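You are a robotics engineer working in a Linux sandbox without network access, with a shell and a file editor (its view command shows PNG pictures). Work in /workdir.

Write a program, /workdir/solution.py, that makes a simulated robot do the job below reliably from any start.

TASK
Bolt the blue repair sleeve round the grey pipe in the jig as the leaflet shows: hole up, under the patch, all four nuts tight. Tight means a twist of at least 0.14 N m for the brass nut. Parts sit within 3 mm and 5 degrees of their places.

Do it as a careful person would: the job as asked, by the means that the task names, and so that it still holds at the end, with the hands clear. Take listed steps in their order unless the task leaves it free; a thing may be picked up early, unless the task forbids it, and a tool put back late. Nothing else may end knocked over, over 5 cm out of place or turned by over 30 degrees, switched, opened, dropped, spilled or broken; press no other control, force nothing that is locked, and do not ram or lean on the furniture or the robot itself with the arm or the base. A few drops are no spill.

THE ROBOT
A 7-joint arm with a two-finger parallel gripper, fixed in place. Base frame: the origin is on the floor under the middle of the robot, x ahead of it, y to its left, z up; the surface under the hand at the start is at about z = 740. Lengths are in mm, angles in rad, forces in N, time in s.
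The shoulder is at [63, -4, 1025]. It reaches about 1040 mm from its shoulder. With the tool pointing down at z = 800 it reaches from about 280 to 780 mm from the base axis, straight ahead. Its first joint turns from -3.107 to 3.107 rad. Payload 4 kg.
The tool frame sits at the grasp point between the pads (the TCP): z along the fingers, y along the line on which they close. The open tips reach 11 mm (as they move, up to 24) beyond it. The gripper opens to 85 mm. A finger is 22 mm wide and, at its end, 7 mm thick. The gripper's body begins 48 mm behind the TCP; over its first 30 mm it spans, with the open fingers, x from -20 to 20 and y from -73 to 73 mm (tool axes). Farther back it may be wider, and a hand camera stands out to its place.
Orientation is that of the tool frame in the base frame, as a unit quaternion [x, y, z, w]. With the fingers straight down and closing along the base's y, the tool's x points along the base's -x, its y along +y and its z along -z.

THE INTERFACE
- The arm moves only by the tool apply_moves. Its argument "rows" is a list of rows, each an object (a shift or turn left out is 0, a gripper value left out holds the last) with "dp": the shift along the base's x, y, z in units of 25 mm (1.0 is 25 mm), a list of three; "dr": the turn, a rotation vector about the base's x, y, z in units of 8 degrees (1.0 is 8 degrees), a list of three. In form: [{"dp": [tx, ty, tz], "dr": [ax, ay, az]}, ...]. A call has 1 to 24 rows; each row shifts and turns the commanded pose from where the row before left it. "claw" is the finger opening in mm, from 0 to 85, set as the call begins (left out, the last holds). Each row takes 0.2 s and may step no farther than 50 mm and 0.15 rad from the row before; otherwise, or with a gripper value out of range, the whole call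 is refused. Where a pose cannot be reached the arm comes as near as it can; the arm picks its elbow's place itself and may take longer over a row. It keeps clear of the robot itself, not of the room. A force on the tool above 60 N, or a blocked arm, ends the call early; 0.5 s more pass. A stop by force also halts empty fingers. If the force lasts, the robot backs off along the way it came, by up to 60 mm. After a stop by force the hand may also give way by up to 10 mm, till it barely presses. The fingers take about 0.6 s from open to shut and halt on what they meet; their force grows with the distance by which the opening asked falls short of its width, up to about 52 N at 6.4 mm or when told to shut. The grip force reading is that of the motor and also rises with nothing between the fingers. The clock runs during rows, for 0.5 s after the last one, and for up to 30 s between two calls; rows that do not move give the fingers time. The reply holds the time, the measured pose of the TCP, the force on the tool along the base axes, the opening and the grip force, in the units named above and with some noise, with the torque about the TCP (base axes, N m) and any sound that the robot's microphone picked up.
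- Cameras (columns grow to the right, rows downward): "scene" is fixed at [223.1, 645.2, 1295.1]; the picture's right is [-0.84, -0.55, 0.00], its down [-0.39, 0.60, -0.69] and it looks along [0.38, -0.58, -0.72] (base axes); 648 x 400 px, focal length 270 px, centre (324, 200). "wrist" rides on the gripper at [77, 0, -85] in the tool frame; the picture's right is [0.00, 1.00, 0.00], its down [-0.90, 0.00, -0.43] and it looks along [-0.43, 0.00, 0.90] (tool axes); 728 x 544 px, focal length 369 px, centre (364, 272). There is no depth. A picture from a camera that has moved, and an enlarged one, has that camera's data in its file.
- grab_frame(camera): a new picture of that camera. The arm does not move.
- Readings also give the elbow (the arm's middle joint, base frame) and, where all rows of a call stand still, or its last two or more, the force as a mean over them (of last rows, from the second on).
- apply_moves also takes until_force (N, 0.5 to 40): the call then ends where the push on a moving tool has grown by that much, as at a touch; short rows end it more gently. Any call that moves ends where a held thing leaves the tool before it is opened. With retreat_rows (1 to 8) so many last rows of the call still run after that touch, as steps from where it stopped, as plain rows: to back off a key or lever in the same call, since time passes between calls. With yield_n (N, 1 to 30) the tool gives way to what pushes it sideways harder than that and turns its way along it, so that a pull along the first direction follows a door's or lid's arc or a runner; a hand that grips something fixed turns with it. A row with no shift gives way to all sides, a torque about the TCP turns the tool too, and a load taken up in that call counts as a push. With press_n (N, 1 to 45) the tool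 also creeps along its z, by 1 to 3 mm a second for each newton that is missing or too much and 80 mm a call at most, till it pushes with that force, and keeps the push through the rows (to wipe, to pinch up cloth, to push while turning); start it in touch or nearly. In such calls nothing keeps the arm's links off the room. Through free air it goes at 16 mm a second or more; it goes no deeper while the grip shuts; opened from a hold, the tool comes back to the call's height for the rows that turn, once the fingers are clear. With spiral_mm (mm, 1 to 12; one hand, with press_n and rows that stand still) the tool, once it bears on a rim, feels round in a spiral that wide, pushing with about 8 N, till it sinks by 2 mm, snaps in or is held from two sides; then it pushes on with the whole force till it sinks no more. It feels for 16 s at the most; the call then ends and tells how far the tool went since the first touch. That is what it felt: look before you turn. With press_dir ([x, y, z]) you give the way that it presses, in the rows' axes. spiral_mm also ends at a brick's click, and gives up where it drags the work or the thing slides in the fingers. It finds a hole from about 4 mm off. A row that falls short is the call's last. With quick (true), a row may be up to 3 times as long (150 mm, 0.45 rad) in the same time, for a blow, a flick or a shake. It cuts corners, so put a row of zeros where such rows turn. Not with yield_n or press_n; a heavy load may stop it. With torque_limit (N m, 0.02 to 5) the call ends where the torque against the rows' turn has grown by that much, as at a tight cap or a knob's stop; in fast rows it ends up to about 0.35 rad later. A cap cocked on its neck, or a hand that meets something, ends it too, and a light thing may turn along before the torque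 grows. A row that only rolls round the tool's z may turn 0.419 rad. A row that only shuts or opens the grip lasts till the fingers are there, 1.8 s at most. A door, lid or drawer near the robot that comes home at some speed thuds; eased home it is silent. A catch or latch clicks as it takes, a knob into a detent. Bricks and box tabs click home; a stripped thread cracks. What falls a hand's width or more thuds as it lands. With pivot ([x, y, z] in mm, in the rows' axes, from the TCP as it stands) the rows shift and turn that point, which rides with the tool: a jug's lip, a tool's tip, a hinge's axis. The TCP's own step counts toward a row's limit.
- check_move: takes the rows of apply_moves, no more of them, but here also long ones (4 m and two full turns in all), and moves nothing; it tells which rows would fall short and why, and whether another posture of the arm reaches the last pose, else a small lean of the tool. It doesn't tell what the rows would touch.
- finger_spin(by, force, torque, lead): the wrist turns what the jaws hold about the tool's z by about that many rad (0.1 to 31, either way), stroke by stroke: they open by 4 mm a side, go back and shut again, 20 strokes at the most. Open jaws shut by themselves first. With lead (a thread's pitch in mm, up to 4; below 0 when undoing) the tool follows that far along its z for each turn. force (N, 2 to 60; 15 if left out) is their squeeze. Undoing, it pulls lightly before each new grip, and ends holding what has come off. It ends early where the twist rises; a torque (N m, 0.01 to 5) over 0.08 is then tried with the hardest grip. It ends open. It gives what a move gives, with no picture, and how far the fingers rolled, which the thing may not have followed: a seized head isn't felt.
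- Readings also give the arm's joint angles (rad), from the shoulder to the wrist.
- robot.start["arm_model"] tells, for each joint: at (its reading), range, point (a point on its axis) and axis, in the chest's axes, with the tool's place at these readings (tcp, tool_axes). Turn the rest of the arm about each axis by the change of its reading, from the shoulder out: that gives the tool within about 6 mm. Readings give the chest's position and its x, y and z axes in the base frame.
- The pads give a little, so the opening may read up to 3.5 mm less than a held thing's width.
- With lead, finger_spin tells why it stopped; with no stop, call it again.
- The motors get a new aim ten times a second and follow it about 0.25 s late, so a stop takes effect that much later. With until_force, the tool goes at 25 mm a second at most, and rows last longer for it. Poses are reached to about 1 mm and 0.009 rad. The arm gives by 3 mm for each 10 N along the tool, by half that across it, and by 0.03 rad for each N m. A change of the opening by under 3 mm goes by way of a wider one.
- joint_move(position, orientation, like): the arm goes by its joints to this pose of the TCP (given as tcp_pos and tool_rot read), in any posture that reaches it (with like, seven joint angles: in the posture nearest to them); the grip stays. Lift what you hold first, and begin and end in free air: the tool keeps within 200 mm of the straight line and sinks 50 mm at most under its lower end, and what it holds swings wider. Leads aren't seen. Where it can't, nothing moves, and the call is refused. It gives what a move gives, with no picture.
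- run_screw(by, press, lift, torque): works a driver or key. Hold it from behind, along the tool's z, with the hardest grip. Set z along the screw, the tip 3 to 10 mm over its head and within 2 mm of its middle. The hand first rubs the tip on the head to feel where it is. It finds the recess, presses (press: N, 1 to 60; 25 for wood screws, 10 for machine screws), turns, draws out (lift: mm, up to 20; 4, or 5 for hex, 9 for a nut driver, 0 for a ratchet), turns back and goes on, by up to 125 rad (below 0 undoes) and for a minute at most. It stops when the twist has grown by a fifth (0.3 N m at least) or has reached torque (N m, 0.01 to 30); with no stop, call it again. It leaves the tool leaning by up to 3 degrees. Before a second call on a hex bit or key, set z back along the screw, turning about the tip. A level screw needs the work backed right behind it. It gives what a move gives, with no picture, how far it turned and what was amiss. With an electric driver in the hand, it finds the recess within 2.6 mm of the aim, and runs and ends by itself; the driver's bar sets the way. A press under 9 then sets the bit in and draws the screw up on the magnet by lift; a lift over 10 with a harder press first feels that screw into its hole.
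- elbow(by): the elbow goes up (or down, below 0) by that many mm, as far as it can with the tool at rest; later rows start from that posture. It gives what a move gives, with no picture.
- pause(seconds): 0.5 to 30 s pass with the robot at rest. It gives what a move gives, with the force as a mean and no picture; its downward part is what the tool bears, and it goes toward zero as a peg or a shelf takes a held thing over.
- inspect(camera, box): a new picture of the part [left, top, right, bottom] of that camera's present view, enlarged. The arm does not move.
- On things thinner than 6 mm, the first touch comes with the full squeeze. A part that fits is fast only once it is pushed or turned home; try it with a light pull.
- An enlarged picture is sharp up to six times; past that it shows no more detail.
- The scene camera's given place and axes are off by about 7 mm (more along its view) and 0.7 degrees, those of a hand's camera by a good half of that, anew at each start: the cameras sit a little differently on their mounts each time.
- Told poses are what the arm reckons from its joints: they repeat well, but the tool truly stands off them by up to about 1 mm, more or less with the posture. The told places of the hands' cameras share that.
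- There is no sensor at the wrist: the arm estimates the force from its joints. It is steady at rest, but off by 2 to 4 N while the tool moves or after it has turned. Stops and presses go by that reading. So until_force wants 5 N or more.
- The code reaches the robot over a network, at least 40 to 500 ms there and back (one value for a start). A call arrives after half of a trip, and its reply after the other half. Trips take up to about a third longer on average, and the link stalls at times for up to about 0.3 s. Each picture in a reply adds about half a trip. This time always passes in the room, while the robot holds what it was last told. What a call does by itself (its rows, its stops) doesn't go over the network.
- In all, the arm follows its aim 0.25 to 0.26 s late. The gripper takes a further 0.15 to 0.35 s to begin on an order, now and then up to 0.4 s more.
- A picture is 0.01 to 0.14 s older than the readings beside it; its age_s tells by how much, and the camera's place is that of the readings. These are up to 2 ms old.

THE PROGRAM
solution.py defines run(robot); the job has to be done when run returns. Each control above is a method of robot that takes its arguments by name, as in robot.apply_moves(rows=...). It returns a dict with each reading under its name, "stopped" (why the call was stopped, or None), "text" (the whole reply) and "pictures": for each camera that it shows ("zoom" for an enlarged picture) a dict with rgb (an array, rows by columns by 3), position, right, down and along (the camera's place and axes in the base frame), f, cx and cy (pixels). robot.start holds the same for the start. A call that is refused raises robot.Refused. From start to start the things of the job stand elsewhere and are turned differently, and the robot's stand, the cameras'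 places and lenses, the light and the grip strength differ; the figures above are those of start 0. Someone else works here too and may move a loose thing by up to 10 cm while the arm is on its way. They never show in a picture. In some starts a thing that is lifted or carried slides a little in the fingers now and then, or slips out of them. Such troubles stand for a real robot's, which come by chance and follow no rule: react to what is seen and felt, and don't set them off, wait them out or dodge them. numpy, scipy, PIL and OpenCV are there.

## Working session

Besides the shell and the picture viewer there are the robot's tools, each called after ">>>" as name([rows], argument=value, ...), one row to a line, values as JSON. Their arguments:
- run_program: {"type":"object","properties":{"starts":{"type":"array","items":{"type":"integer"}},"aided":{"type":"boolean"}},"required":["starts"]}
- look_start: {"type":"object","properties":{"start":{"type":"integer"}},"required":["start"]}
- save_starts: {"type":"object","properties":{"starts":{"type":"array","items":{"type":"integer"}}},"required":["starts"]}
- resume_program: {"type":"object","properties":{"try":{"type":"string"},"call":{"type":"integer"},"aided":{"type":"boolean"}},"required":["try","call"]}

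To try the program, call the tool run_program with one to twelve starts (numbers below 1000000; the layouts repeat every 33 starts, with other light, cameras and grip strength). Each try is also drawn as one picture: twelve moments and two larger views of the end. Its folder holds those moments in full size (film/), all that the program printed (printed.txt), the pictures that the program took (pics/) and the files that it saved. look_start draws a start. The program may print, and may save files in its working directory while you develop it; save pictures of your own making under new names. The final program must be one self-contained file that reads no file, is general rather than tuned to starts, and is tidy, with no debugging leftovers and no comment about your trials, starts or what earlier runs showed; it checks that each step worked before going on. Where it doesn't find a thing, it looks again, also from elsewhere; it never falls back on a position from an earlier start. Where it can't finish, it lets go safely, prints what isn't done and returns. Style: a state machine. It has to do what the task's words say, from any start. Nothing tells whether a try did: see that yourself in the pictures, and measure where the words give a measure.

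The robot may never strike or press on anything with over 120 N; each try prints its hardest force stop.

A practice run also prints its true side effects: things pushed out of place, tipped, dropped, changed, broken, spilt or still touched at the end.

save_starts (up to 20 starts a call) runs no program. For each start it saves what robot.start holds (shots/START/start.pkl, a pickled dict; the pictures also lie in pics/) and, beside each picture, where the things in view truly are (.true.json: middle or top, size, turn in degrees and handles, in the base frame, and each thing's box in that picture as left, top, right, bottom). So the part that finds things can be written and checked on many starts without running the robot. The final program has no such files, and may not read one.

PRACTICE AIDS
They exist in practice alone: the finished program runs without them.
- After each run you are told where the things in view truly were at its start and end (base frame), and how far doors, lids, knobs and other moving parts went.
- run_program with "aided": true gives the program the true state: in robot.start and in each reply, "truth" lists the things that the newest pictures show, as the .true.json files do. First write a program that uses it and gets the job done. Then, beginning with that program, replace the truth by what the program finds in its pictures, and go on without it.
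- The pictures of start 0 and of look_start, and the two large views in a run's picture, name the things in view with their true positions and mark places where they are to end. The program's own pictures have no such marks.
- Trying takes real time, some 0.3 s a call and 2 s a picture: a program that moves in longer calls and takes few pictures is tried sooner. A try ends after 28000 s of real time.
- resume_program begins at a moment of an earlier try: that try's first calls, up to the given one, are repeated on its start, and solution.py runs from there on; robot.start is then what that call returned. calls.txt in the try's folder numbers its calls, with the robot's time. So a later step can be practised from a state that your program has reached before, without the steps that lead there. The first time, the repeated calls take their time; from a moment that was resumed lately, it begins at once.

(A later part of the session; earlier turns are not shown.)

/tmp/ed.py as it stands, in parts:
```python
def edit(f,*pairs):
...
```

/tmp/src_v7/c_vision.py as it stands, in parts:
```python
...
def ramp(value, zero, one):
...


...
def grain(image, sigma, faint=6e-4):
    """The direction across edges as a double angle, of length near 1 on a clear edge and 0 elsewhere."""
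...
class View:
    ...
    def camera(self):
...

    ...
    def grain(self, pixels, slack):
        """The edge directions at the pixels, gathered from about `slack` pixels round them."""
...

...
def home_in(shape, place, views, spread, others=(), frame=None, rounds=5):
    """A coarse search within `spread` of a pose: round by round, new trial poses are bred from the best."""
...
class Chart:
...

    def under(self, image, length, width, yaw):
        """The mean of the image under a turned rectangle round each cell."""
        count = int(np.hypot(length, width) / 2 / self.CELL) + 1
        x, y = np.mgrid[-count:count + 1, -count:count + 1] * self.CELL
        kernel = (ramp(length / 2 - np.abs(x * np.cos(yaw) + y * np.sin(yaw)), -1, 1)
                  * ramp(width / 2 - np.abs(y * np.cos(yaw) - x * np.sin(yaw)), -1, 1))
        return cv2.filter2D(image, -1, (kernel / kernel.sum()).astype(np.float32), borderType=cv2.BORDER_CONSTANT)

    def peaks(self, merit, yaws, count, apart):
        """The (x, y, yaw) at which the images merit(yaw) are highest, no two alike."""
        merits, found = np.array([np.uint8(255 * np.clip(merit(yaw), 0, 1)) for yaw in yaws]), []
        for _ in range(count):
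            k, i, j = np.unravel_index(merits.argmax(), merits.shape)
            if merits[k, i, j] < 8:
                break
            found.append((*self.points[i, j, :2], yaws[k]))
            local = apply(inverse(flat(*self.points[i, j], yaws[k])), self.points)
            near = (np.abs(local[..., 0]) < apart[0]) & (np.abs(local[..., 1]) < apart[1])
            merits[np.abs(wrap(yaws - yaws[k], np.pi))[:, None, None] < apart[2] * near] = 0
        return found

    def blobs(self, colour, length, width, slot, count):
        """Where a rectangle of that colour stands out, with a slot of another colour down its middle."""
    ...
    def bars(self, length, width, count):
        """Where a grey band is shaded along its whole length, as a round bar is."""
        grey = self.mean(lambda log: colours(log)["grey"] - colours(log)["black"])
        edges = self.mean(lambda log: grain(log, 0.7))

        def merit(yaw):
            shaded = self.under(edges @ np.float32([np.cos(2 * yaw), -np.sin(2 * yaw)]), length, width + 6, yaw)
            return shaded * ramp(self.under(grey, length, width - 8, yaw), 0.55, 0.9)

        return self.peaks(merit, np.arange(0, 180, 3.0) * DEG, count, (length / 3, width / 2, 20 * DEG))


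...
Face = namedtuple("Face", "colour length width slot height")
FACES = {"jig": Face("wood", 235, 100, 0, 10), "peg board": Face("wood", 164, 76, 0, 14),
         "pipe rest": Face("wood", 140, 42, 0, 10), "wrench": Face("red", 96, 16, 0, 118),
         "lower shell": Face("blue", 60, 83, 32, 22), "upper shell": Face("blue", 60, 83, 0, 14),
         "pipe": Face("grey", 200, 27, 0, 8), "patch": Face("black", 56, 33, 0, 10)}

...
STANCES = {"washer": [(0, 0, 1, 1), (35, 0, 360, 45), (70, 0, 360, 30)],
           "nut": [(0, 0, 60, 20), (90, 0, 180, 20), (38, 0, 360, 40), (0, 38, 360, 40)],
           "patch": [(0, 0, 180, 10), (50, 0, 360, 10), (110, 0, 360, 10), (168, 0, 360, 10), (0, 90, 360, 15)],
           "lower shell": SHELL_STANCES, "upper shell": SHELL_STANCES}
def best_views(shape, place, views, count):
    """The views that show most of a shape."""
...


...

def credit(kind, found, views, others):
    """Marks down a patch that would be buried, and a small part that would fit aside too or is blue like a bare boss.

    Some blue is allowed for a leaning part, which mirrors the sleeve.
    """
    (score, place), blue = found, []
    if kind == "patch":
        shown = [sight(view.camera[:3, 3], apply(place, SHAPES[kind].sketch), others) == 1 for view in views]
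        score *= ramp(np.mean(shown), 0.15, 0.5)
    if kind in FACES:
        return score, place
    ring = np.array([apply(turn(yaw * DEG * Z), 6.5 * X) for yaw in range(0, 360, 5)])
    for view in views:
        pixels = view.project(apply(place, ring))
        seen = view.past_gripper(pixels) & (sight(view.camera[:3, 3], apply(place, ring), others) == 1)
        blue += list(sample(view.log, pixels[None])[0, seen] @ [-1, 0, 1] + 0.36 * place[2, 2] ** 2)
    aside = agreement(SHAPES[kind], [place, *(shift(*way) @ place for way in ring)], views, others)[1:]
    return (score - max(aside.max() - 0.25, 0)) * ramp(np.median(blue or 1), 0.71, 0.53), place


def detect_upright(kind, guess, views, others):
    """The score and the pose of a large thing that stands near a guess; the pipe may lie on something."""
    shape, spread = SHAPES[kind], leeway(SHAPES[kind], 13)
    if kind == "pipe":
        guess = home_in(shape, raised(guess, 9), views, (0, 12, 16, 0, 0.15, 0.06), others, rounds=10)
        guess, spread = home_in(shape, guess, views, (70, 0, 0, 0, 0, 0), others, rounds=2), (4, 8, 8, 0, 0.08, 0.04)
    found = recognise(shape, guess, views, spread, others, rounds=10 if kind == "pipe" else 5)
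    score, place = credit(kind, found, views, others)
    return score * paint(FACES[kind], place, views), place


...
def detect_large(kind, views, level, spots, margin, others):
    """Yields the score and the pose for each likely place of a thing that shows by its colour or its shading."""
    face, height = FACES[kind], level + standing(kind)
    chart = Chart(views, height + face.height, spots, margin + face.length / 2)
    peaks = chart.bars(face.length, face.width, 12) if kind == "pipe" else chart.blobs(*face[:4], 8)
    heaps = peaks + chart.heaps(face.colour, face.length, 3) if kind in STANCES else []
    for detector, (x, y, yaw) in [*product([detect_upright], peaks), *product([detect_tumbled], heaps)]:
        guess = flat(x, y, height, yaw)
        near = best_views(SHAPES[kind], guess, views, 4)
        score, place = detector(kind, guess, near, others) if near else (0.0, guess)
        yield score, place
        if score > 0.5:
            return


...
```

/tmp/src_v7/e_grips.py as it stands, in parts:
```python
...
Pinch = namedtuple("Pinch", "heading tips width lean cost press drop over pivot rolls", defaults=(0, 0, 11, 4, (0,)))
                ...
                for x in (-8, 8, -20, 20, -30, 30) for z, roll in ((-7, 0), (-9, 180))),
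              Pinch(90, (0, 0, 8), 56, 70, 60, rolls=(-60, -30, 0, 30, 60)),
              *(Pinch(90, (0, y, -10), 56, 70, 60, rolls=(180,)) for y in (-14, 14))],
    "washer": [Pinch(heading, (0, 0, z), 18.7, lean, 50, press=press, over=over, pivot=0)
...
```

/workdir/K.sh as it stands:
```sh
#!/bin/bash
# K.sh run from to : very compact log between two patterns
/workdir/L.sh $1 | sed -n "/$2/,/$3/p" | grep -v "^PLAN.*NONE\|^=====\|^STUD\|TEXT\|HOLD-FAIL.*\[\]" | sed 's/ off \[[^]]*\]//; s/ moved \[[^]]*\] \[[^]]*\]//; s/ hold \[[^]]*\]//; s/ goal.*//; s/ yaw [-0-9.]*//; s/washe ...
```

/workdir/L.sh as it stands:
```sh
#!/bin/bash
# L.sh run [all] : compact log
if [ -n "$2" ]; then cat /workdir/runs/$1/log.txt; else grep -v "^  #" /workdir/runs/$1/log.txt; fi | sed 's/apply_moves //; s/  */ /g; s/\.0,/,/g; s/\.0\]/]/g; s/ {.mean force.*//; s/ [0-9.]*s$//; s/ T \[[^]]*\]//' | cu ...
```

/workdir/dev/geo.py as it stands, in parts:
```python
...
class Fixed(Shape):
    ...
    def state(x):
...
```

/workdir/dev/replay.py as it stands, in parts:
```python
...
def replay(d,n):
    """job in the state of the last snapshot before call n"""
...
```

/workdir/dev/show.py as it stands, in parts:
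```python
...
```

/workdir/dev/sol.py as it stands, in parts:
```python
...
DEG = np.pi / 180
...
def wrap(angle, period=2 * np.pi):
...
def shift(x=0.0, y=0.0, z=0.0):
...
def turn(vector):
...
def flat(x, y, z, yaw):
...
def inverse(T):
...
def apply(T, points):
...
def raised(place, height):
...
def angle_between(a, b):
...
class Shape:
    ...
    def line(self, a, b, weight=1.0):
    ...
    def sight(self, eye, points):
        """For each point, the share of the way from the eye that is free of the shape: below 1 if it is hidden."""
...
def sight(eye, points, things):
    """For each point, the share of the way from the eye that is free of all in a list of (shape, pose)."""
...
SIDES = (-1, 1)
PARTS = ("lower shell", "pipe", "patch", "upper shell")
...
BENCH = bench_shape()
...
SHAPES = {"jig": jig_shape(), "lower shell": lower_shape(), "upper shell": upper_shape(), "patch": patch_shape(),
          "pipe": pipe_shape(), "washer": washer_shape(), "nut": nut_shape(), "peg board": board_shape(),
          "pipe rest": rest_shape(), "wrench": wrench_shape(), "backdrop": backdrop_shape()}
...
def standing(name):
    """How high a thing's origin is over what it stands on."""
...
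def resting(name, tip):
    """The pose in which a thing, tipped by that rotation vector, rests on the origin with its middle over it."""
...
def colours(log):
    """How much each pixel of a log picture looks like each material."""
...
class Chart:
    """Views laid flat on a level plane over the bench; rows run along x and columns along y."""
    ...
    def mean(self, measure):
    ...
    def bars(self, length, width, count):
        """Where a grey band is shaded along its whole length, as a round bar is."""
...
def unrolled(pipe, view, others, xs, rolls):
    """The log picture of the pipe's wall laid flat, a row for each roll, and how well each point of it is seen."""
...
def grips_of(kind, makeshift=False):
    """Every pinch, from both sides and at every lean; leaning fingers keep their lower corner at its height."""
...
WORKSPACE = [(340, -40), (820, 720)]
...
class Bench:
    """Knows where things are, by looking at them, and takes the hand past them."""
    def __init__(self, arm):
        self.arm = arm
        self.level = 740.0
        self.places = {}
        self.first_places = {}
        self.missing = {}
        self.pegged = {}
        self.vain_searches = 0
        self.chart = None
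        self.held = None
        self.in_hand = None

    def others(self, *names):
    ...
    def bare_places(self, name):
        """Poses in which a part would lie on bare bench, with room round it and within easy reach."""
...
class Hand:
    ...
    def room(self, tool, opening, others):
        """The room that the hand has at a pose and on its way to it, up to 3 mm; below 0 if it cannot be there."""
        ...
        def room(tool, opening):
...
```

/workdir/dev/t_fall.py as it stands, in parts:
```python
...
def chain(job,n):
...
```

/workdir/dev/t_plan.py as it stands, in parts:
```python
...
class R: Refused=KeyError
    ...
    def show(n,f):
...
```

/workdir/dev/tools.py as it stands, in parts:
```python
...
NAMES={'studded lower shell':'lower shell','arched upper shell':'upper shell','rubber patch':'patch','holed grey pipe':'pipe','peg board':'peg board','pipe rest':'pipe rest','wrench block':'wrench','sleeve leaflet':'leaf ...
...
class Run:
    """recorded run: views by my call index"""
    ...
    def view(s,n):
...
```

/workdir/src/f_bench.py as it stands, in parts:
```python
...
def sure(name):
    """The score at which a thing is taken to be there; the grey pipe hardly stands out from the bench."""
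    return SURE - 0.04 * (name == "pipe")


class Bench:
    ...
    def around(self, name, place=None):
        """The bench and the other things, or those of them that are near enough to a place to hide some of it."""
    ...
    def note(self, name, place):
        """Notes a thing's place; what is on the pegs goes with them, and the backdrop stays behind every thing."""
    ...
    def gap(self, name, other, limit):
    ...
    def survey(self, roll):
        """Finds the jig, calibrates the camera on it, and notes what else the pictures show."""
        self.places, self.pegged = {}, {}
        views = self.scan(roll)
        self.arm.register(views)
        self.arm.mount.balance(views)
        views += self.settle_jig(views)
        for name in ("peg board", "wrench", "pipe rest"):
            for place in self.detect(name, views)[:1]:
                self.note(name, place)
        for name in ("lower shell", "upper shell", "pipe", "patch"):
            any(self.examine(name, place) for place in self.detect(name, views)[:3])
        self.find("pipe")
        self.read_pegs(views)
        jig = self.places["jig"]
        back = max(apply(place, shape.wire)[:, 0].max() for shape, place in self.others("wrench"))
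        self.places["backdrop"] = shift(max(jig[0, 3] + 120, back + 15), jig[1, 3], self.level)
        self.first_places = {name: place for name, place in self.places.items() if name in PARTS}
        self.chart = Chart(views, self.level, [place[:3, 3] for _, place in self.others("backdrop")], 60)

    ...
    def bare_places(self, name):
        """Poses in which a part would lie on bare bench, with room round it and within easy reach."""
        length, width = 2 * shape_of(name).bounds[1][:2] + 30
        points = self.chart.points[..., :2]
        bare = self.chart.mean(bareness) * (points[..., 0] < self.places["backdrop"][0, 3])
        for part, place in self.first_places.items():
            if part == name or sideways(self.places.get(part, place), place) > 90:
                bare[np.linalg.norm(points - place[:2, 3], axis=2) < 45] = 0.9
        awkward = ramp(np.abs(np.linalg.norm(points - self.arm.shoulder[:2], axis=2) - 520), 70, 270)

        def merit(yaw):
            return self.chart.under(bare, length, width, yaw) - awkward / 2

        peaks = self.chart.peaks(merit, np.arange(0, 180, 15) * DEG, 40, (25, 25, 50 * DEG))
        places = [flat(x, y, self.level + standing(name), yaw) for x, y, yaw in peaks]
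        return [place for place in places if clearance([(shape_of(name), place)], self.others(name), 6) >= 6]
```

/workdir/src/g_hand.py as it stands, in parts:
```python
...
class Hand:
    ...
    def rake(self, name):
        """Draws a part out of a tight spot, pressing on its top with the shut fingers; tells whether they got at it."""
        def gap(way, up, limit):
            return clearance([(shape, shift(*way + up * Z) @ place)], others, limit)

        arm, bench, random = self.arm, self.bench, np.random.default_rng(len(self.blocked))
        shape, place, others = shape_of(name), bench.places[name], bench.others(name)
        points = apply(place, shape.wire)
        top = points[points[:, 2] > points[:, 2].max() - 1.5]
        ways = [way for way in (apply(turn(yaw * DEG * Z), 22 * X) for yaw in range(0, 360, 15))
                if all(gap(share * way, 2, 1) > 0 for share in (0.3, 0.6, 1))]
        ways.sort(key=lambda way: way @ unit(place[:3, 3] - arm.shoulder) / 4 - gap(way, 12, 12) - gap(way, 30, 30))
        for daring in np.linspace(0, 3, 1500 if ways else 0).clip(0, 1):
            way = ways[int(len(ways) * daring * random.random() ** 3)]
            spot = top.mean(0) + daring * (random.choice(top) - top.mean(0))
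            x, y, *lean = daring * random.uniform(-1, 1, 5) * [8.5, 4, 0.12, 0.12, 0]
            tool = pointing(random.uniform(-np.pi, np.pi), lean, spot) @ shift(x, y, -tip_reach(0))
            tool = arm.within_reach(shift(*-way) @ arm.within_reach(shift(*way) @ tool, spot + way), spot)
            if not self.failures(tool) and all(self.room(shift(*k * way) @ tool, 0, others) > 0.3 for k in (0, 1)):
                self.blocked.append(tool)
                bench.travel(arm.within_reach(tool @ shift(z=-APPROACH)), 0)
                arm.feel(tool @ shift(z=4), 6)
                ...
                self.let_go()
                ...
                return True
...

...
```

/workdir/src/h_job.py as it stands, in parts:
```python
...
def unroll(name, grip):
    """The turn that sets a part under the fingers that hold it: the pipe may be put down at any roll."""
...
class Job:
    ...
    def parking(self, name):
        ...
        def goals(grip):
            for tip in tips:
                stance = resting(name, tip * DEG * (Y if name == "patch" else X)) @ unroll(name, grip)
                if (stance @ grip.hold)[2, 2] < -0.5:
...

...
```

```bash
cd /workdir/dev; export OMP_NUM_THREADS=1 OPENBLAS_NUM_THREADS=1; cat > t_pipe.py <<'E'
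from tools import *
def feats(T,vs,others):
    out=[]
    for v in vs:
        log,w=unrolled(T,v,others,np.arange(-95,96,2.),np.arange(-120,121,4)*DEG)
        g=log.mean(2); ok=w>.5; rows=ok.mean(1)>.5
        if rows.sum()<5: continue
        g=np.where(ok,g,np.nan)[rows]; prof=np.nanmedian(g,1)
        out.append((np.ptp(prof),np.std(prof),np.nanmean(np.abs(np.diff(g,axis=1))),colours(log)['grey'][ok].mean(),np.nanmean(np.abs(g-prof[:,None]))))
    return np.mean(out,0) if out else np.zeros(5)
rows=[]
for d in sorted(glob.glob('/workdir/runs/01[0-8]_*/state.pkl')):
    r=Run(os.path.dirname(d))
    for ns,name,T,sc in r.state['fits']:
        if name=='pipe' and len(ns)==3 and sc>.2:
            vs=[r.view(n) for n in ns]
            tr=[t for c in r.calls[:ns[-1]][::-1] for t in c[2].get('truth',[]) if t['name']=='holed grey pipe'][:1]
            dd=np.linalg.norm(T[:3,3]-tr[0]['centre'])
            rows.append((r.d[-12:],ns[-1],sc,dd,*feats(T,vs,[(BENCH,shift(z=740))])))
pickle.dump(rows,open('/tmp/pf.pkl','wb'))
A=np.array([x[2:] for x in rows]); t=A[:,1]<7
print(t.sum(),np.percentile(A[t],[0,2,10,50,90,98,100],axis=0).round(3).tolist())
for x in rows:
    if x[3]>=7 or x[2]<.42: print(x[0],x[1],np.round(x[2:],3).tolist())
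E
timeout 550 python3 t_pipe.py; ./../K.sh 018_start265 "DETECT jig" "EXAMINE lower" | head; python3 show.py 3 0.55 015_start205:8,10,13 018_start265:6,8,17
```

```text
123 [[0.366, 0.235, 0.214, 0.067, 0.008, 0.959, 0.016], [0.394, 0.615, 0.245, 0.074, 0.008, 0.981, 0.02], [0.457, 0.949, 0.32, 0.094, 0.01, 0.983, 0.024], [0.584, 1.505, 0.523, 0.146, 0.016, 0.988, 0.053], [0.672, 2.542, 0.682, 0.186, 0.025, 1.0, 0.172], [0.7, 3.779, 0.802, 0.22, 0.029, 1.0, 0.248], [0.712, 6.021, 0.851, 0.276, 0.032, 1.0, 0.282]]
/010_start40 45 [0.335, 317.412, 0.597, 0.151, 0.036, 0.835, 0.125]
/011_start78 50 [0.409, 1.672, 0.613, 0.163, 0.016, 0.983, 0.06]
/011_start78 56 [0.4, 1.469, 0.615, 0.163, 0.016, 0.983, 0.062]
/011_start78 62 [0.33, 309.497, 0.55, 0.193, 0.04, 0.724, 0.211]
/011_start78 94 [0.389, 1.782, 0.616, 0.167, 0.017, 0.983, 0.073]
/011_start78 104 [0.404, 1.638, 0.606, 0.157, 0.015, 0.983, 0.06]
/011_start78 110 [0.287, 311.502, 0.565, 0.201, 0.04, 0.735, 0.204]
015_start205 152 [0.344, 12.228, 0.575, 0.175, 0.026, 0.962, 0.154]
018_start265 127 [0.235, 11.925, 0.409, 0.139, 0.021, 0.997, 0.105]
018_start265 143 [0.388, 4.402, 0.644, 0.196, 0.02, 0.998, 0.065]
018_start265 165 [0.366, 2.264, 0.378, 0.119, 0.021, 0.983, 0.039]
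018_start267 119 [0.418, 2.411, 0.585, 0.149, 0.015, 0.986, 0.109]
018_start272 50 [0.328, 284.685, 0.601, 0.205, 0.037, 0.773, 0.172]
018_start272 56 [0.264, 177.923, 0.824, 0.242, 0.04, 0.528, 0.119]
018_start272 94 [0.371, 290.127, 0.608, 0.215, 0.04, 0.711, 0.214]
018_start272 100 [0.239, 176.152, 0.857, 0.243, 0.04, 0.572, 0.129]
018_start272 106 [0.213, 173.685, 0.606, 0.207, 0.04, 0.597, 0.144]
018_start272 158 [0.365, 177.256, 0.736, 0.232, 0.039, 0.582, 0.114]
018_start272 164 [0.283, 271.451, 0.746, 0.238, 0.038, 0.788, 0.174]
018_start272 170 [0.306, 375.896, 0.297, 0.085, 0.026, 0.458, 0.106]
018_start284 86 [0.288, 20.004, 0.411, 0.113, 0.024, 0.918, 0.092]
018_start284 94 [0.213, 95.33, 0.456, 0.132, 0.019, 0.986, 0.093]
018_start284 166 [0.223, 38.892, 0.65, 0.208, 0.043, 0.985, 0.346]
018_start284 197 [0.242, 414.446, 1.042, 0.378, 0.013, 0.827, 0.036]
DETECT jig [0.39, 0.11, 0.11, 0.1] [552 233 740] t0.0
CAL [555 231 740] t0.0 0.56 mount [0.96 1.27 1.31] [-0.27 0.02 -0.13]
CAL [555 231 741] t0.0 0.64 mount [1.07 1.21 1.29] [-0.32 -0.01 -0.1 ]
DETECT peg board [0.43, 0.4, 0.34, 0.26] [571 270 741] t0.0 T [381, 240, 755] -112 t0 d=192
DETECT wrench [0.68] [656 81 741] t0.0 T [656, 80, 760] -74 t0 d=1.2
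DETECT pipe rest [0.38, 0.25, 0.19, 0.18] [560 433 741] t0.0 T [560, 430, 752] 0 t0 d=3.4
DETECT lower shell [0.51, 0.5, 0.3, 0.16] [396 81 740] t0.7 T [396, 80, 766] -40 t0 d=2.0
EXAMINE lower shell + 0.61 [396 81 741] t0.0 T [396, 80, 766] -40 t0 d=1.4 #38
```

View /workdir/pics/m.png

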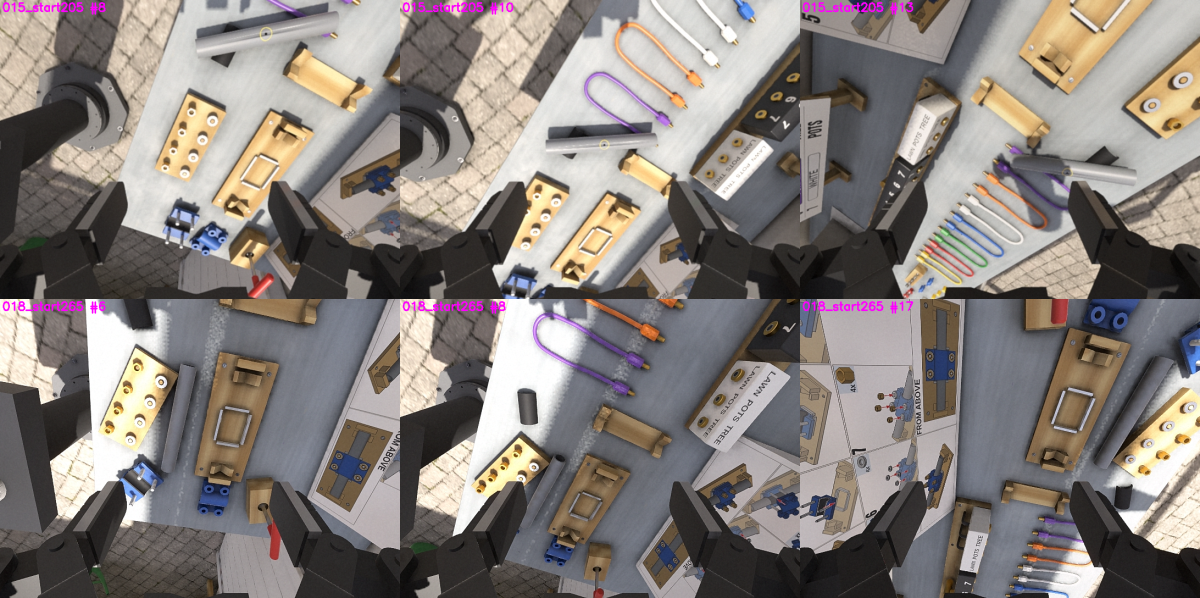

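```bash
cd /workdir/dev; export OMP_NUM_THREADS=1 OPENBLAS_NUM_THREADS=1; cat > sv.py <<'E'
from tools import *
import re
cv2.setNumThreads(1)
RUNS=[os.path.dirname(d).split('/')[-1] for d in sorted(glob.glob('/workdir/runs/0[12]*/state.pkl'))]
def sv(d):
    r=Run(d); g=[n for n in r.idx if r.calls[n-1][0]=='grab_frame'][:11]; vs=[r.view(n) for n in g]
    m=re.findall(r'^CAL \[([^\]]*)\] yaw ([-\d.]+)',open(r.d+'/log.txt').read(),re.M)[-1]
    b=Bench(None); J=flat(*map(float,m[0].split()),float(m[1])*DEG); b.level=J[2,3]; b.places['jig']=J
    tr={NAMES[t['name']]:t for v in vs[::-1] for t in v.truth if t['name'] in NAMES}
    return r,vs,b,tr
E
cat > t_rank.py <<'E'
from sv import *
for d in RUNS[int(sys.argv[1])::2]:
    r,vs,b,tr=sv(d); t=tr['pipe']; T=flat(*t['centre'],t['yaw']*DEG); out=[]
    for lift in (0,15,30):
        ch=Chart(vs,b.level+21.4+lift,WORKSPACE,100); pk=ch.bars(200,27,20)
        ok=[k for k,(x,y,a) in enumerate(pk) if (np.abs(apply(inverse(T),(x,y,T[2,3])))<[60,10,1]).all() and abs(wrap(a-t['yaw']*DEG,np.pi))<.08]
        out.append(ok[0] if ok else 99)
    if out[0]>1: print(d[-3:],int(d.split('start')[1])%33,t['centre'][2],out,end=' | ',flush=True)
E
(timeout 560 python3 t_rank.py 0 > /tmp/r0.txt 2>&1 &); timeout 560 python3 t_rank.py 1; sleep 5; cat /tmp/r0.txt
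```

```text
t40 7 768.0 [9, 6, 99] | t53 20 770.0 [6, 6, 19] | t74 8 770.0 [9, 9, 19] | t84 18 763.0 [4, 4, 10] | 138 6 753.0 [6, 7, 3] | 180 15 753.0 [3, 99, 1] | 206 8 770.0 [4, 3, 13] | 218 20 770.0 [11, 6, 99] | 269 5 753.0 [2, 2, 3] | 273 9 753.0 [2, 4, 99] | 277 13 763.0 [4, 5, 7] | t36 3 753.0 [8, 0, 99] | t39 6 753.0 [3, 9, 9] | t69 3 753.0 [2, 99, 5] | t75 9 753.0 [4, 4, 2] | 101 2 757.0 [2, 3, 8] | 109 10 756.0 [4, 99, 7] | 113 14 753.0 [4, 6, 99] | 134 2 757.0 [99, 99, 99] | 146 14 753.0 [2, 2, 99] | 178 13 763.0 [3, 3, 10] | 184 19 753.0 [3, 6, 99] | 198 0 753.0 [5, 4, 9] | 205 7 768.0 [3, 3, 9] | 216 18 763.0 [4, 4, 8] | 272 8 770.0 [14, 12, 16] | 275 11 758.0 [2, 2, 2] | 281 17 757.0 [3, 4, 5] | 
```

```bash
cd /workdir/dev; export OMP_NUM_THREADS=1 OPENBLAS_NUM_THREADS=1; cat > /tmp/r.py <<'E'
import sys; sys.path.insert(0,'/workdir/dev')
from sv import *
ims=[]
for d in [x for x in RUNS if x.split('start')[1] in('272','218','36','134')]:
    r,vs,b,tr=sv(d); ch=Chart(vs,b.level+26,WORKSPACE,100); pk=ch.bars(200,27,12)
    im=np.uint8(np.clip(np.exp(ch.mean(lambda l:l))-20,0,255)).copy()
    for k,(x,y,a) in enumerate(pk):
        c=(np.array([x,y])-ch.points[0,0,:2])/2; e=50*np.array([np.cos(a),np.sin(a)])
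        cv2.line(im,tuple((c-e)[::-1].astype(int).tolist()),tuple((c+e)[::-1].astype(int).tolist()),(255,0,0),1)
    ims.append(im); print(d,tr['pipe']['centre'],tr['pipe']['yaw'])
Image.fromarray(np.vstack([np.hstack(ims[:2]),np.hstack(ims[2:])])).save('/workdir/pics/m.png')
E
timeout 200 python3 /tmp/r.py
```

```text
010_start36 [577.0, 280.0, 753.0] 103.0
013_start134 [495.0, 439.0, 757.0] -114.0
015_start218 [710.0, 229.0, 770.0] -1.0
018_start272 [552.0, 240.0, 770.0] -24.0
```

View /workdir/pics/m.png

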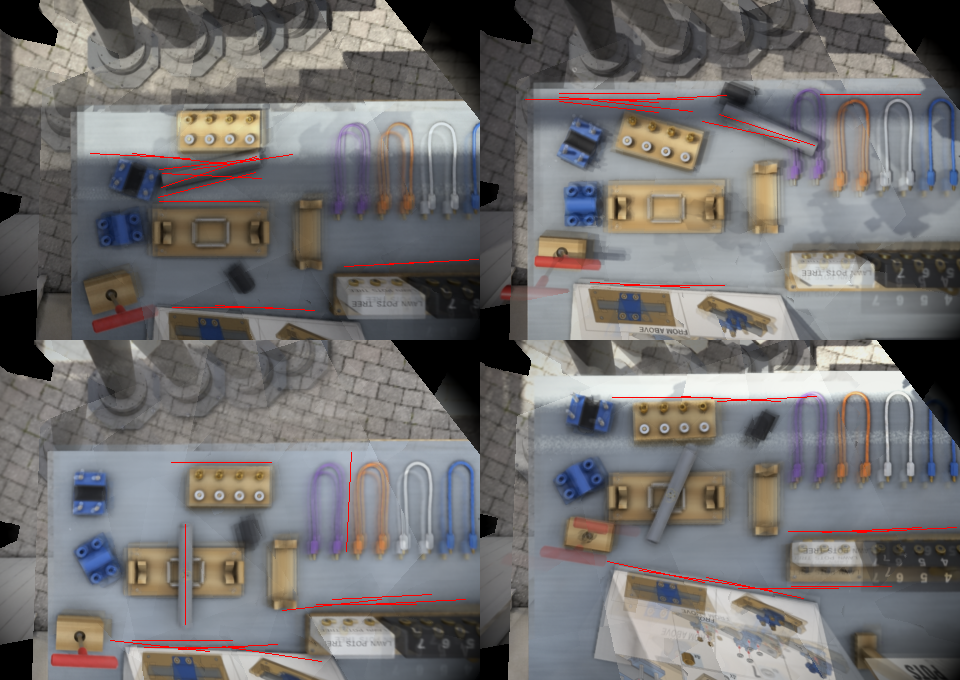

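```bash
cd /workdir/dev; export OMP_NUM_THREADS=1 OPENBLAS_NUM_THREADS=1; python3 - <<'E'
from ed import edit
edit('c_vision.py',('    def under(self','    def peaks(self'),'''    def under(self, image, length, width, yaw, aside=0.0):
        """The mean of the image under a turned rectangle round each cell, or beside it."""
        count = int(np.hypot(length / 2, width / 2 + abs(aside)) / self.CELL) + 1
        x, y = np.mgrid[-count:count + 1, -count:count + 1] * self.CELL
        kernel = (ramp(length / 2 - np.abs(x * np.cos(yaw) + y * np.sin(yaw)), -1, 1)
                  * ramp(width / 2 - np.abs(y * np.cos(yaw) - x * np.sin(yaw) - aside), -1, 1))
        return cv2.filter2D(image, -1, (kernel / kernel.sum()).astype(np.float32), borderType=cv2.BORDER_CONSTANT)

''')
E
cd ..; ./build.sh; cd dev; cat > t_rank.py <<'E'
from sv import *
for d in RUNS[int(sys.argv[1])::2]:
    r,vs,b,tr=sv(d); t=tr['pipe']; T=flat(*t['centre'],t['yaw']*DEG); out=[]
    for lift in (-3,12):
        ch=Chart(vs,b.level+21.4+lift,WORKSPACE,100)
        grey = ch.mean(lambda log: colours(log)["grey"] - colours(log)["black"]); g2=ch.mean(lambda log: colours(log)["grey"]); edges = ch.mean(lambda log: grain(log, 0.7))
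        yaws=np.arange(0,180,3.)*DEG; F={}
        for yaw in yaws:
            e=edges @ np.float32([np.cos(2 * yaw), -np.sin(2 * yaw)])
            F[yaw]=(np.minimum(*(ch.under(e,200,10,yaw,s*12) for s in SIDES)),ch.under(e,200,16,yaw),ch.under(grey,200,19,yaw),ch.under(g2,200,19,yaw))
        for f in (lambda a,m,g,h:a*ramp(g,.55,.9),lambda a,m,g,h:a*ramp(h,.6,.9),lambda a,m,g,h:(a-.3*np.abs(m))*ramp(h,.6,.9)):
            pk=ch.peaks(lambda yaw:f(*F[yaw]),yaws,20,(67,13.5,20*DEG))
            ok=[k for k,(x,y,a) in enumerate(pk) if (np.abs(apply(inverse(T),(x,y,T[2,3])))<[60,10,1]).all() and abs(wrap(a-t['yaw']*DEG,np.pi))<.08]
            out.append(ok[0] if ok else 99)
    if max(out[:3])>1: print(d[-3:],t['centre'][2],*out,end=' | ',flush=True)
E
(timeout 570 python3 t_rank.py 0 > /tmp/r0.txt 2>&1 &); timeout 570 python3 t_rank.py 1; sleep 5; cat /tmp/r0.txt
```

```text
t40 768.0 13 4 99 6 3 99 | t53 770.0 7 7 10 0 0 0 | t74 770.0 10 10 14 1 1 2 | t84 763.0 2 2 3 4 4 6 | 102 753.0 0 0 2 0 0 3 | 144 753.0 1 0 3 1 2 99 | 170 753.0 0 1 6 0 1 3 | 176 758.0 1 1 2 1 1 1 | 180 753.0 99 99 2 1 1 0 | 185 770.0 0 0 3 0 0 0 | 206 770.0 3 0 4 1 1 2 | 211 763.0 0 0 2 0 0 1 | 218 770.0 6 8 12 0 0 2 | 277 763.0 0 0 4 0 0 1 | 284 770.0 0 0 6 0 0 0 | t39 753.0 2 6 10 2 7 8 | t41 770.0 0 0 17 0 0 1 | t48 753.0 2 3 6 6 5 5 | 107 770.0 0 0 5 0 0 1 | 109 756.0 99 99 0 0 0 0 | 132 753.0 0 0 99 0 99 99 | 172 768.0 0 99 17 0 0 0 | 178 763.0 99 99 4 0 0 1 | 184 753.0 2 3 3 3 6 6 | 205 768.0 1 99 99 1 2 99 | 208 756.0 0 2 3 99 99 99 | 216 763.0 2 2 4 2 3 4 | 272 770.0 8 8 11 0 0 2 | 
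```

```bash
cd /workdir/dev; export OMP_NUM_THREADS=1 OPENBLAS_NUM_THREADS=1; python3 - <<'E'
from ed import edit
edit('c_vision.py',
'"""The (x, y, yaw) at which the images merit(yaw) are highest, no two alike."""','"""The poses at which the images merit(yaw) are highest, no two alike."""',
'''            found.append((*self.points[i, j, :2], yaws[k]))
            local = apply(inverse(flat(*self.points[i, j], yaws[k])), self.points)
''','''            found.append(flat(*self.points[i, j], yaws[k]))
            local = apply(inverse(found[-1]), self.points)
''',
'"""Where a grey band is shaded along its whole length, as a round bar is."""','"""Where a grey band has an edge along each of its sides."""',
('            shaded = self.under(edges @','        return self.peaks(merit, np.arange(0, 180, 3.0)'),
'''            along = edges @ np.float32([np.cos(2 * yaw), -np.sin(2 * yaw)])
            sides = [self.under(along, length, 10, yaw, side * (width - 3) / 2) for side in SIDES]
            return np.minimum(*sides) * ramp(self.under(grey, length, width - 8, yaw), 0.55, 0.9)

''',
'Face("grey", 200, 27, 0, 8)','Face("grey", 200, 27, 0, 5)',
('def credit(kind','    ring = np.array([apply(turn(yaw'),'''def overlap(shape, place, others, gap):
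    """The share of a shape's bulk that comes nearer to other things than the gap."""
    cores = apply(place, [corners.mean(0) for corners in shape.corners])
    gaps = np.min([other.gap(apply(inverse(there), cores)) for other, there in others], axis=0)
    return np.average(gaps < gap, weights=[np.ptp(corners, axis=0).prod() for corners in shape.corners])


def plausibility(kind, place, views, others):
    """From 1 down to 0 for a large thing that would be inside another, a buried patch or a pipe that is not grey."""
    shape = SHAPES[kind]
    if overlap(shape, place, others, -1.5 if place[2, 2] > 0.9 else 0.5) > 0.45:
        return 0.0
    if kind == "patch":
        shown = [sight(view.camera[:3, 3], apply(place, shape.sketch), others) == 1 for view in views]
        return ramp(np.mean(shown), 0.15, 0.5)
    if kind == "pipe":
        walls = [unrolled(place, view, others, np.arange(-95, 96), np.arange(-60, 61, 4) * DEG) for view in views]
        grey = sum(np.sum(colours(log)["grey"] * weight) for log, weight in walls)
        return ramp(grey / (1 + sum(weight.sum() for _, weight in walls)), 0.7, 0.92)
    return 1.0


def credit(kind, found, views, others):
    """Marks down a large thing that is not plausible, and a small part that would fit aside too or is blue.

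    A bare boss is blue; some blue is allowed for a leaning part, which mirrors the sleeve.
    """
    (score, place), blue = found, []
    if kind in FACES:
        return score * plausibility(kind, place, views, others), place
''',
'home_in(shape, raised(guess, 9), views, (0, 12, 16, 0, 0.15, 0.06), others, rounds=10)','home_in(shape, raised(guess, 4), views, (0, 14, 14, 0, 0.22, 0.06), others, rounds=10)',
('    face, height = FACES[kind], level + standing(kind)\n    chart','        near = best_views(SHAPES[kind], guess, views, 4)'),
'''    def chart(lift=0):
        return Chart(views, level + standing(kind) + face.height + lift, spots, margin + face.length / 2)

    face = FACES[kind]
    if kind == "pipe":
        ranked = [it for lift in (0, 15, 30) for it in enumerate(chart(lift).bars(face.length, face.width, 10))]
        peaks = [peak for _, peak in sorted(ranked, key=score_of)]
    else:
        peaks = chart().blobs(*face[:4], 8)
    heaps = peaks + chart().heaps(face.colour, face.length, 3) if kind in STANCES else []
    for detector, peak in [*product([detect_upright], peaks), *product([detect_tumbled], heaps)]:
        guess = raised(peak, -face.height)
''')
edit('f_bench.py','places = [flat(x, y, self.level + standing(name), yaw) for x, y, yaw in peaks]','places = [raised(peak, standing(name)) for peak in peaks]',
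'SURE - 0.04 * (name == "pipe")','SURE - 0.06 * (name == "pipe")')
E
cd ..; ./build.sh; cd dev; cat > t_sv.py <<'E'
from sv import *
names=sys.argv[1].split(',')
rs=RUNS[int(sys.argv[2])::2] if len(sys.argv[2])==1 else [x for x in RUNS if x.split('start')[1] in sys.argv[2:]]
for d in rs:
    r,vs,b,tr=sv(d); out=d.split('start')[1]
    for n in ("peg board","wrench","pipe rest","lower shell","upper shell","pipe","patch"):
        if n in names:
            t0=time.time(); f=list(detect_large(n,vs,b.level,WORKSPACE,0,b.around(n)))
            dd=[np.linalg.norm(P[:2,3]-tr[n]['centre'][:2]) for s,P in f]
            out+=f' {n.replace(" ","_")} {max([s for (s,P),x in zip(f,dd) if x<8],default=0):.2f} {max([s for (s,P),x in zip(f,dd) if x>=8 and x<80],default=0):.2f} {max([s for (s,P),x in zip(f,dd) if x>=80],default=0):.2f} {time.time()-t0:.0f}'
        if n in tr and n!='pipe': b.note(n,flat(*tr[n]['centre'][:2],b.level+standing(n),tr[n]['yaw']*DEG))
    print(out,flush=True)
E
for k in 0 1; do (timeout 3000 python3 t_sv.py "pipe,peg board,pipe rest" $k > /tmp/sv$k.txt 2>&1 &); done; sleep 420; cat /tmp/sv[01].txt
```

```text
33 peg_board 0.59 0.00 0.00 1 pipe_rest 0.45 0.00 -0.00 3 pipe 0.47 0.14 0.28 33
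36 peg_board 0.57 0.00 0.00 1 pipe_rest 0.37 0.00 0.00 3 pipe 0.50 0.31 0.24 35
39 peg_board 0.60 0.00 0.00 1 pipe_rest 0.39 0.00 -0.00 3 pipe 0.50 0.27 0.26 33
41 peg_board 0.52 0.00 0.00 1 pipe_rest 0.36 0.00 0.23 3 pipe 0.43 0.00 0.29 34
48 peg_board 0.53 0.00 0.00 1 pipe_rest 0.40 0.00 0.11 3 pipe 0.51 0.35 0.29 12
66 peg_board 0.53 0.00 0.00 1 pipe_rest 0.43 0.00 0.00 4 pipe 0.46 0.31 0.25 35
69 peg_board 0.64 0.00 0.00 1 pipe_rest 0.40 0.00 0.00 4 pipe 0.48 0.31 0.27 36
75 peg_board 0.53 0.00 0.17 3 pipe_rest 0.40 0.00 0.00 3 pipe 0.48 0.40 0.26 36
78 peg_board 0.58 0.00 0.00 1 pipe_rest 0.40 0.00 0.00 3 pipe 0.44 0.38 0.28 32
83 peg_board 0.50 0.00 0.12 4 pipe_rest 0.31 0.00 0.21 3 pipe 0.47 0.00 0.26 33
101 peg_board 0.54 0.00 0.00 1 pipe_rest 0.39 0.00 0.00 3 pipe 0.42 0.21 0.27 32
34 peg_board 0.52 0.00 0.00 1 pipe_rest 0.42 0.00 0.00 4 pipe 0.50 0.28 0.26 36
38 peg_board 0.56 0.00 0.00 1 pipe_rest 0.41 0.00 -0.00 3 pipe 0.52 0.00 0.00 7
40 peg_board 0.57 0.00 0.00 1 pipe_rest 0.42 0.00 -0.00 3 pipe 0.43 0.00 0.28 34
44 peg_board 0.54 0.00 0.00 1 pipe_rest 0.25 0.00 0.21 3 pipe 0.41 0.12 0.29 37
53 peg_board 0.51 0.00 0.00 1 pipe_rest 0.42 0.00 0.00 3 pipe 0.51 0.00 0.29 8
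68 peg_board 0.54 0.00 0.00 1 pipe_rest 0.39 0.00 -0.00 3 pipe 0.41 0.31 0.25 34
74 peg_board 0.52 0.00 0.00 1 pipe_rest 0.39 0.00 0.20 3 pipe 0.55 0.00 0.27 11
76 peg_board 0.51 0.00 0.00 1 pipe_rest 0.40 0.00 0.00 3 pipe 0.46 0.37 0.32 36
82 peg_board 0.54 0.00 0.00 1 pipe_rest 0.38 0.00 -0.00 3 pipe 0.39 0.28 0.28 34
84 peg_board 0.48 0.00 0.25 3 pipe_rest 0.39 0.00 0.09 3 pipe 0.56 0.00 0.26 12
102 peg_board 0.62 0.00 0.00 1 pipe_rest 0.43 0.00 0.00 3 pipe 0.48 0.31 0.28 30
108 peg_board 0.54 0.00 0.00 1 pipe_rest 0.44 0.00 0.00 3 pipe 0.39 0.31 0.28 33
111 peg_board 0.56 0.00 0.00 1 pipe_rest 0.42 0.00 0.00 3 pipe 0.52 0.00 0.00 7
```

```bash
cd /workdir/dev; export OMP_NUM_THREADS=1 OPENBLAS_NUM_THREADS=1; ../K.sh 018_start275 "INJECT drop patch" "zzz" | head -12; python3 - <<'E'
from tools import *
r=Run('018_start275'); f=[x for x in r.state['fits'] if x[1]=='patch' and len(x[0])==3][-1]; print(f[0],f[2])
os.system('python3 show.py 3 0.55 018_start275:'+','.join(map(str,f[0])))
E
```

```text
INJECT drop patch 0.7989467082835849 [518.73 205.98 848 ]
TROUBLE the patch has left the fingers
EXAMINE patch - 0.09 [387 296 764] t102 T [540, 194, 788] -94 t106 d=183 #197
DETECT patch [0.54, 0.43, 0.39, 0.24] [531 193 789] t105 T [540, 194, 788] -94 t106 d=8.4
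EXAMINE patch + 0.60 [531 193 789] t108 T [540, 194, 788] -94 t106 d=8.4 #215
RAKE patch [531 193 789] t108 #215
TROUBLE no grip on the patch is free
EXAMINE patch + 0.63 [531 193 789] t108 T [540, 194, 788] -94 t106 d=8.6 #225
RAKE patch [531 193 789] t108 #225
TROUBLE no grip on the patch is free
EXAMINE patch + 0.57 [531 193 790] t108 T [540, 194, 788] -94 t106 d=8.6 #233
RAKE patch [531 193 790] t108 #233
[227, 229, 233] [[  0.07   0.31   0.95 531.41]
 [  0.99  -0.1   -0.04 193.52]
 [  0.08   0.95  -0.32 790.04]
 [  0.     0.     0.     1.  ]]
```

View /workdir/pics/m.png

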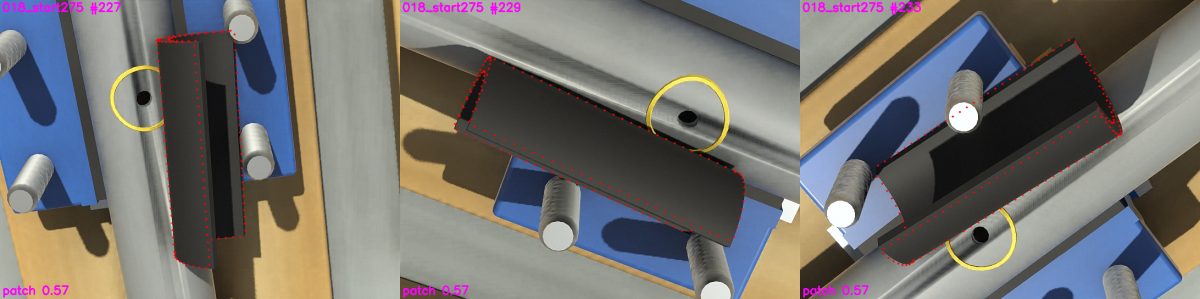

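```bash
cd /workdir/dev; export OMP_NUM_THREADS=1 OPENBLAS_NUM_THREADS=1; python3 - <<'E'
from ed import edit
edit('e_grips.py','''              Pinch(90, (0, 0, 8), 56, 70, 60, rolls=(-60, -30, 0, 30, 60)),
''','''              *(Pinch(90, (0, 0, 8), 56, 50, 71 - over, over=over, rolls=range(-90, 91, 30)) for over in (11, 4)),
''')
s=open('replay.py').read()
if 'first_places' not in s: pass
E
cd ..; ./build.sh; cd dev; cat > /tmp/r.py <<'E'
import sys; sys.path.insert(0,'/workdir/dev')
from replay import *
import t_fall
for d,n,name in [('018_start275',215,'patch'),('018_start275',233,'patch'),('015_start205',302,'patch'),('015_start205',343,'patch'),('015_start205',365,'patch')]:
    r,job,b=replay(d,n); print(d,n,t_fall.chain(job,name))
E
timeout 500 python3 /tmp/r.py; python3 show.py 3 0.55 015_start205:361,363,365
```

```text
018_start275 215 STUCK 18s
018_start275 233 STUCK 17s
015_start205 302 [w32.5 pick4 put45 tilt0 fall10 475,171 y90] seat(c0 w56 op64 lean0 t0) 1s
015_start205 343 [w32.5 pick0 put40 tilt0 fall10 475,171 y90] seat(c0 w56 op64 lean0 t0) 1s
015_start205 365 STUCK 19s
```

```bash
cd /workdir/dev; export OMP_NUM_THREADS=1 OPENBLAS_NUM_THREADS=1; cat > /tmp/r2.py <<'E'
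import sys; sys.path.insert(0,'/workdir/dev')
from replay import *
for d,n,name in [('018_start275',233,'patch'),('015_start205',365,'patch')]:
    r,job,b=replay(d,n); P=b.places[name]; h=job.hand; oth=b.others(name); ok=[]
    print(P.round(2)[:3].tolist(),len(b.bare_places(name)))
    for g in grips_of(name)+grips_of(name,True):
        T=P@g.hold
        if T[2,2]<-.55 and h.room(T,g.opening,oth)>.4: ok.append((g.width,round(angle_between(T[:3,2],-Z)/DEG),round(angle_between(g.hold[:3,2],-Z)/DEG),round(h.room(T,g.opening,[(SHAPES[name],P)]),1)))
    print(len(ok),sorted(set(ok),key=lambda x:x[2])[::max(1,len(ok)//25)][:14])
E
timeout 500 python3 /tmp/r2.py | sed 's/np.float64//g'
```

```text
[[0.07, 0.31, 0.95, 531.41], [0.99, -0.1, -0.04, 193.52], [0.08, 0.95, -0.32, 790.04]] 31
53 [(56, 40, 69, 3.0), (56, 39, 70, (2.0)), (56, 37, 72, (2.0)), (56, 35, 74, 3.0), (56, 33, 76, (2.0)), (56, 29, 80, (2.0)), (56, 24, 85, 3.0), (56, 19, 90, (2.0)), (56, 14, 95, (2.0)), (56, 10, 100, (2.0)), (56, 6, 105, 3.0), (56, 5, 106, 3.0), (56, 5, 110, 3.0), (56, 8, 115, 3.0)]
[[-0.14, -0.99, -0.1, 622.5], [0.78, -0.17, 0.6, 415.74], [-0.61, -0.0, 0.79, 766.49]] 40
0 []
```

View /workdir/pics/m.png

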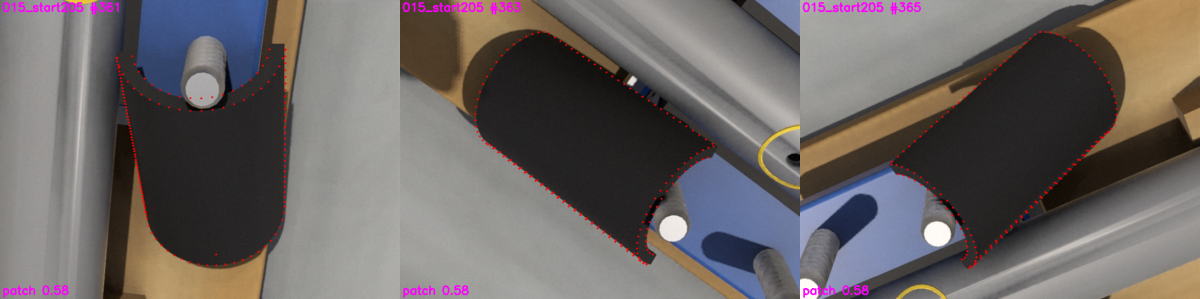

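```bash
cd /workdir/dev; export OMP_NUM_THREADS=1 OPENBLAS_NUM_THREADS=1; python3 - <<'E'
from ed import edit
edit('h_job.py','''            for tip in tips:
                stance = resting(name, tip * DEG * (Y if name == "patch" else X)) @ unroll(name, grip)''','''            for tip, axis in product(tips, (X, Y) if name == "patch" else (X,)):
                stance = resting(name, tip * DEG * axis) @ unroll(name, grip)''')
edit('g_hand.py',('        ways = [way for way in (apply','        ways.sort('),'''        ways = np.array([apply(turn(yaw * DEG * Z), 22 * X) for yaw in range(0, 360, 15)])
        free = np.cumprod([[gap(share * way, 2, 1) > 0 for share in (0.3, 0.6, 1)] for way in ways], axis=1).sum(1)
        ways = list(ways[free == free.max()])
''','np.linspace(0, 3, 1500 if ways else 0)','np.linspace(0, 3, 1500)')
E
cd ..; ./build.sh; cd dev; timeout 500 python3 /tmp/r.py;  cat /tmp/sv[01].txt | wc -l;  cat /tmp/sv[01].txt | awk '$3<0.45||$5>0.3||$8<0.3||$10>$8-0.1||$13<0.38||$14>$13||$15>0.31'
```

```text
018_start275 215 [w56 pick24 put55 tilt30 fall0 450,300 y15] seat(c0 w56 op64 lean0 t0) 4s
018_start275 233 [w56 pick24 put55 tilt30 fall0 450,300 y15] seat(c0 w56 op64 lean0 t0) 4s
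015_start205 302 [w32.5 pick4 put45 tilt0 fall10 475,171 y90] seat(c0 w56 op64 lean0 t0) 1s
015_start205 343 [w32.5 pick0 put40 tilt0 fall10 475,171 y90] seat(c0 w56 op64 lean0 t0) 1s
015_start205 365 STUCK 17s
34
44 peg_board 0.54 0.00 0.00 1 pipe_rest 0.25 0.00 0.21 3 pipe 0.41 0.12 0.29 37
76 peg_board 0.51 0.00 0.00 1 pipe_rest 0.40 0.00 0.00 3 pipe 0.46 0.37 0.32 36
99 peg_board 0.56 0.00 0.00 1 pipe_rest 0.43 0.00 -0.00 4 pipe 0.35 0.36 0.23 45
```

```bash
cd /workdir/dev; export OMP_NUM_THREADS=1 OPENBLAS_NUM_THREADS=1; python3 - <<'E'
from ed import edit
edit('g_hand.py','points[:, 2].max() - 1.5]','points[:, 2].max() - (8 if name in PARTS else 1.5)]')
E
cd ..; ./build.sh; cd dev; timeout 300 python3 /tmp/r.py | tail -1; ../K.sh 018_start264 "PLAN washer 4" "nut 1" | head -30; sleep 400; cat /tmp/sv[01].txt | wc -l
```

```text
015_start205 365 [rake [-11.  19.] off 23] [w32.5 pick8 put30 tilt0 fall10 475,171 y90] seat(c0 w56 op64 lean0 t0) 17s
PLAN w4 0.1s w 18 op 26 cost 0
CONFIRM w4 - 0.16 [517 377 767] t0.0 T [518, 380, 767] -81 t60 d=2.5 #361
EXAMINE peg board + 0.53 [503 313 740] t0.0 T [505, 311, 755] -82 t0 d=2.9 #369
EXAMINE w4 + 0.56 [517 381 766] t60 T [518, 380, 767] -81 t60 d=1.6 #377
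PLAN w4 0.2s z [-0. -0.64 -0.77] w 18 op 26 cost 139
CONFIRM w4 + 0.63 [518 382 768] t60 T [518, 380, 767] -81 t60 d=2.0 #379
PLAN w4 0.2s z [ 0. 0.64 -0.77] w 18 op 26 cost 139
TROUBLE the fingers did not close on the w4
EXAMINE w4 + 0.52 [516 381 767] t64 T [517, 380, 767] -79 t64 d=1.5 #393
PLAN w4 0.2s z [ 0.18 -0.68 -0.71] w 18 op 26 cost 154
CONFIRM w4 + 0.58 [516 381 766] t64 T [517, 380, 767] -79 t64 d=1.5 #395
PLAN w4 0.2s z [ 0.18 -0.68 -0.71] w 18 op 26 cost 155
TROUBLE the fingers did not close on the w4
EXAMINE w4 + 0.62 [521 395 760] t0.0 T [523, 394, 759] -29 t0 d=1.9 #407
PLAN w4 0.1s z [ 0.03 0.01 -1. ] w 18 op 26 cost 4
CONFIRM w4 + 0.60 [521 395 759] t0.0 T [523, 394, 759] -29 t0 d=2.1 #409
PLAN w4 0.2s z [-0.02 -0.07 -1. ] w 18 op 26 cost 8
HOLD w4 [0.67 0.58] [521 394 774] t1.6 T [522, 393, 774] -31 t4 d=1.7 #414
HOLD w4 [0.69 0.68] [633 298 823] t0.1 T [635, 298, 824] -54 t2 d=1.6 #417
HOLD w4 [0.57 0.58] [634 299 796] t0.0 T [635, 298, 796] -54 t2 d=1.5 #420
CONFIRM w4 + 0.70 [634 299 794] t0.0 T [636, 298, 793] -55 t0 d=2.0 #423
PLAN n1 0.0s w 13 op 21 cost 0
67
```

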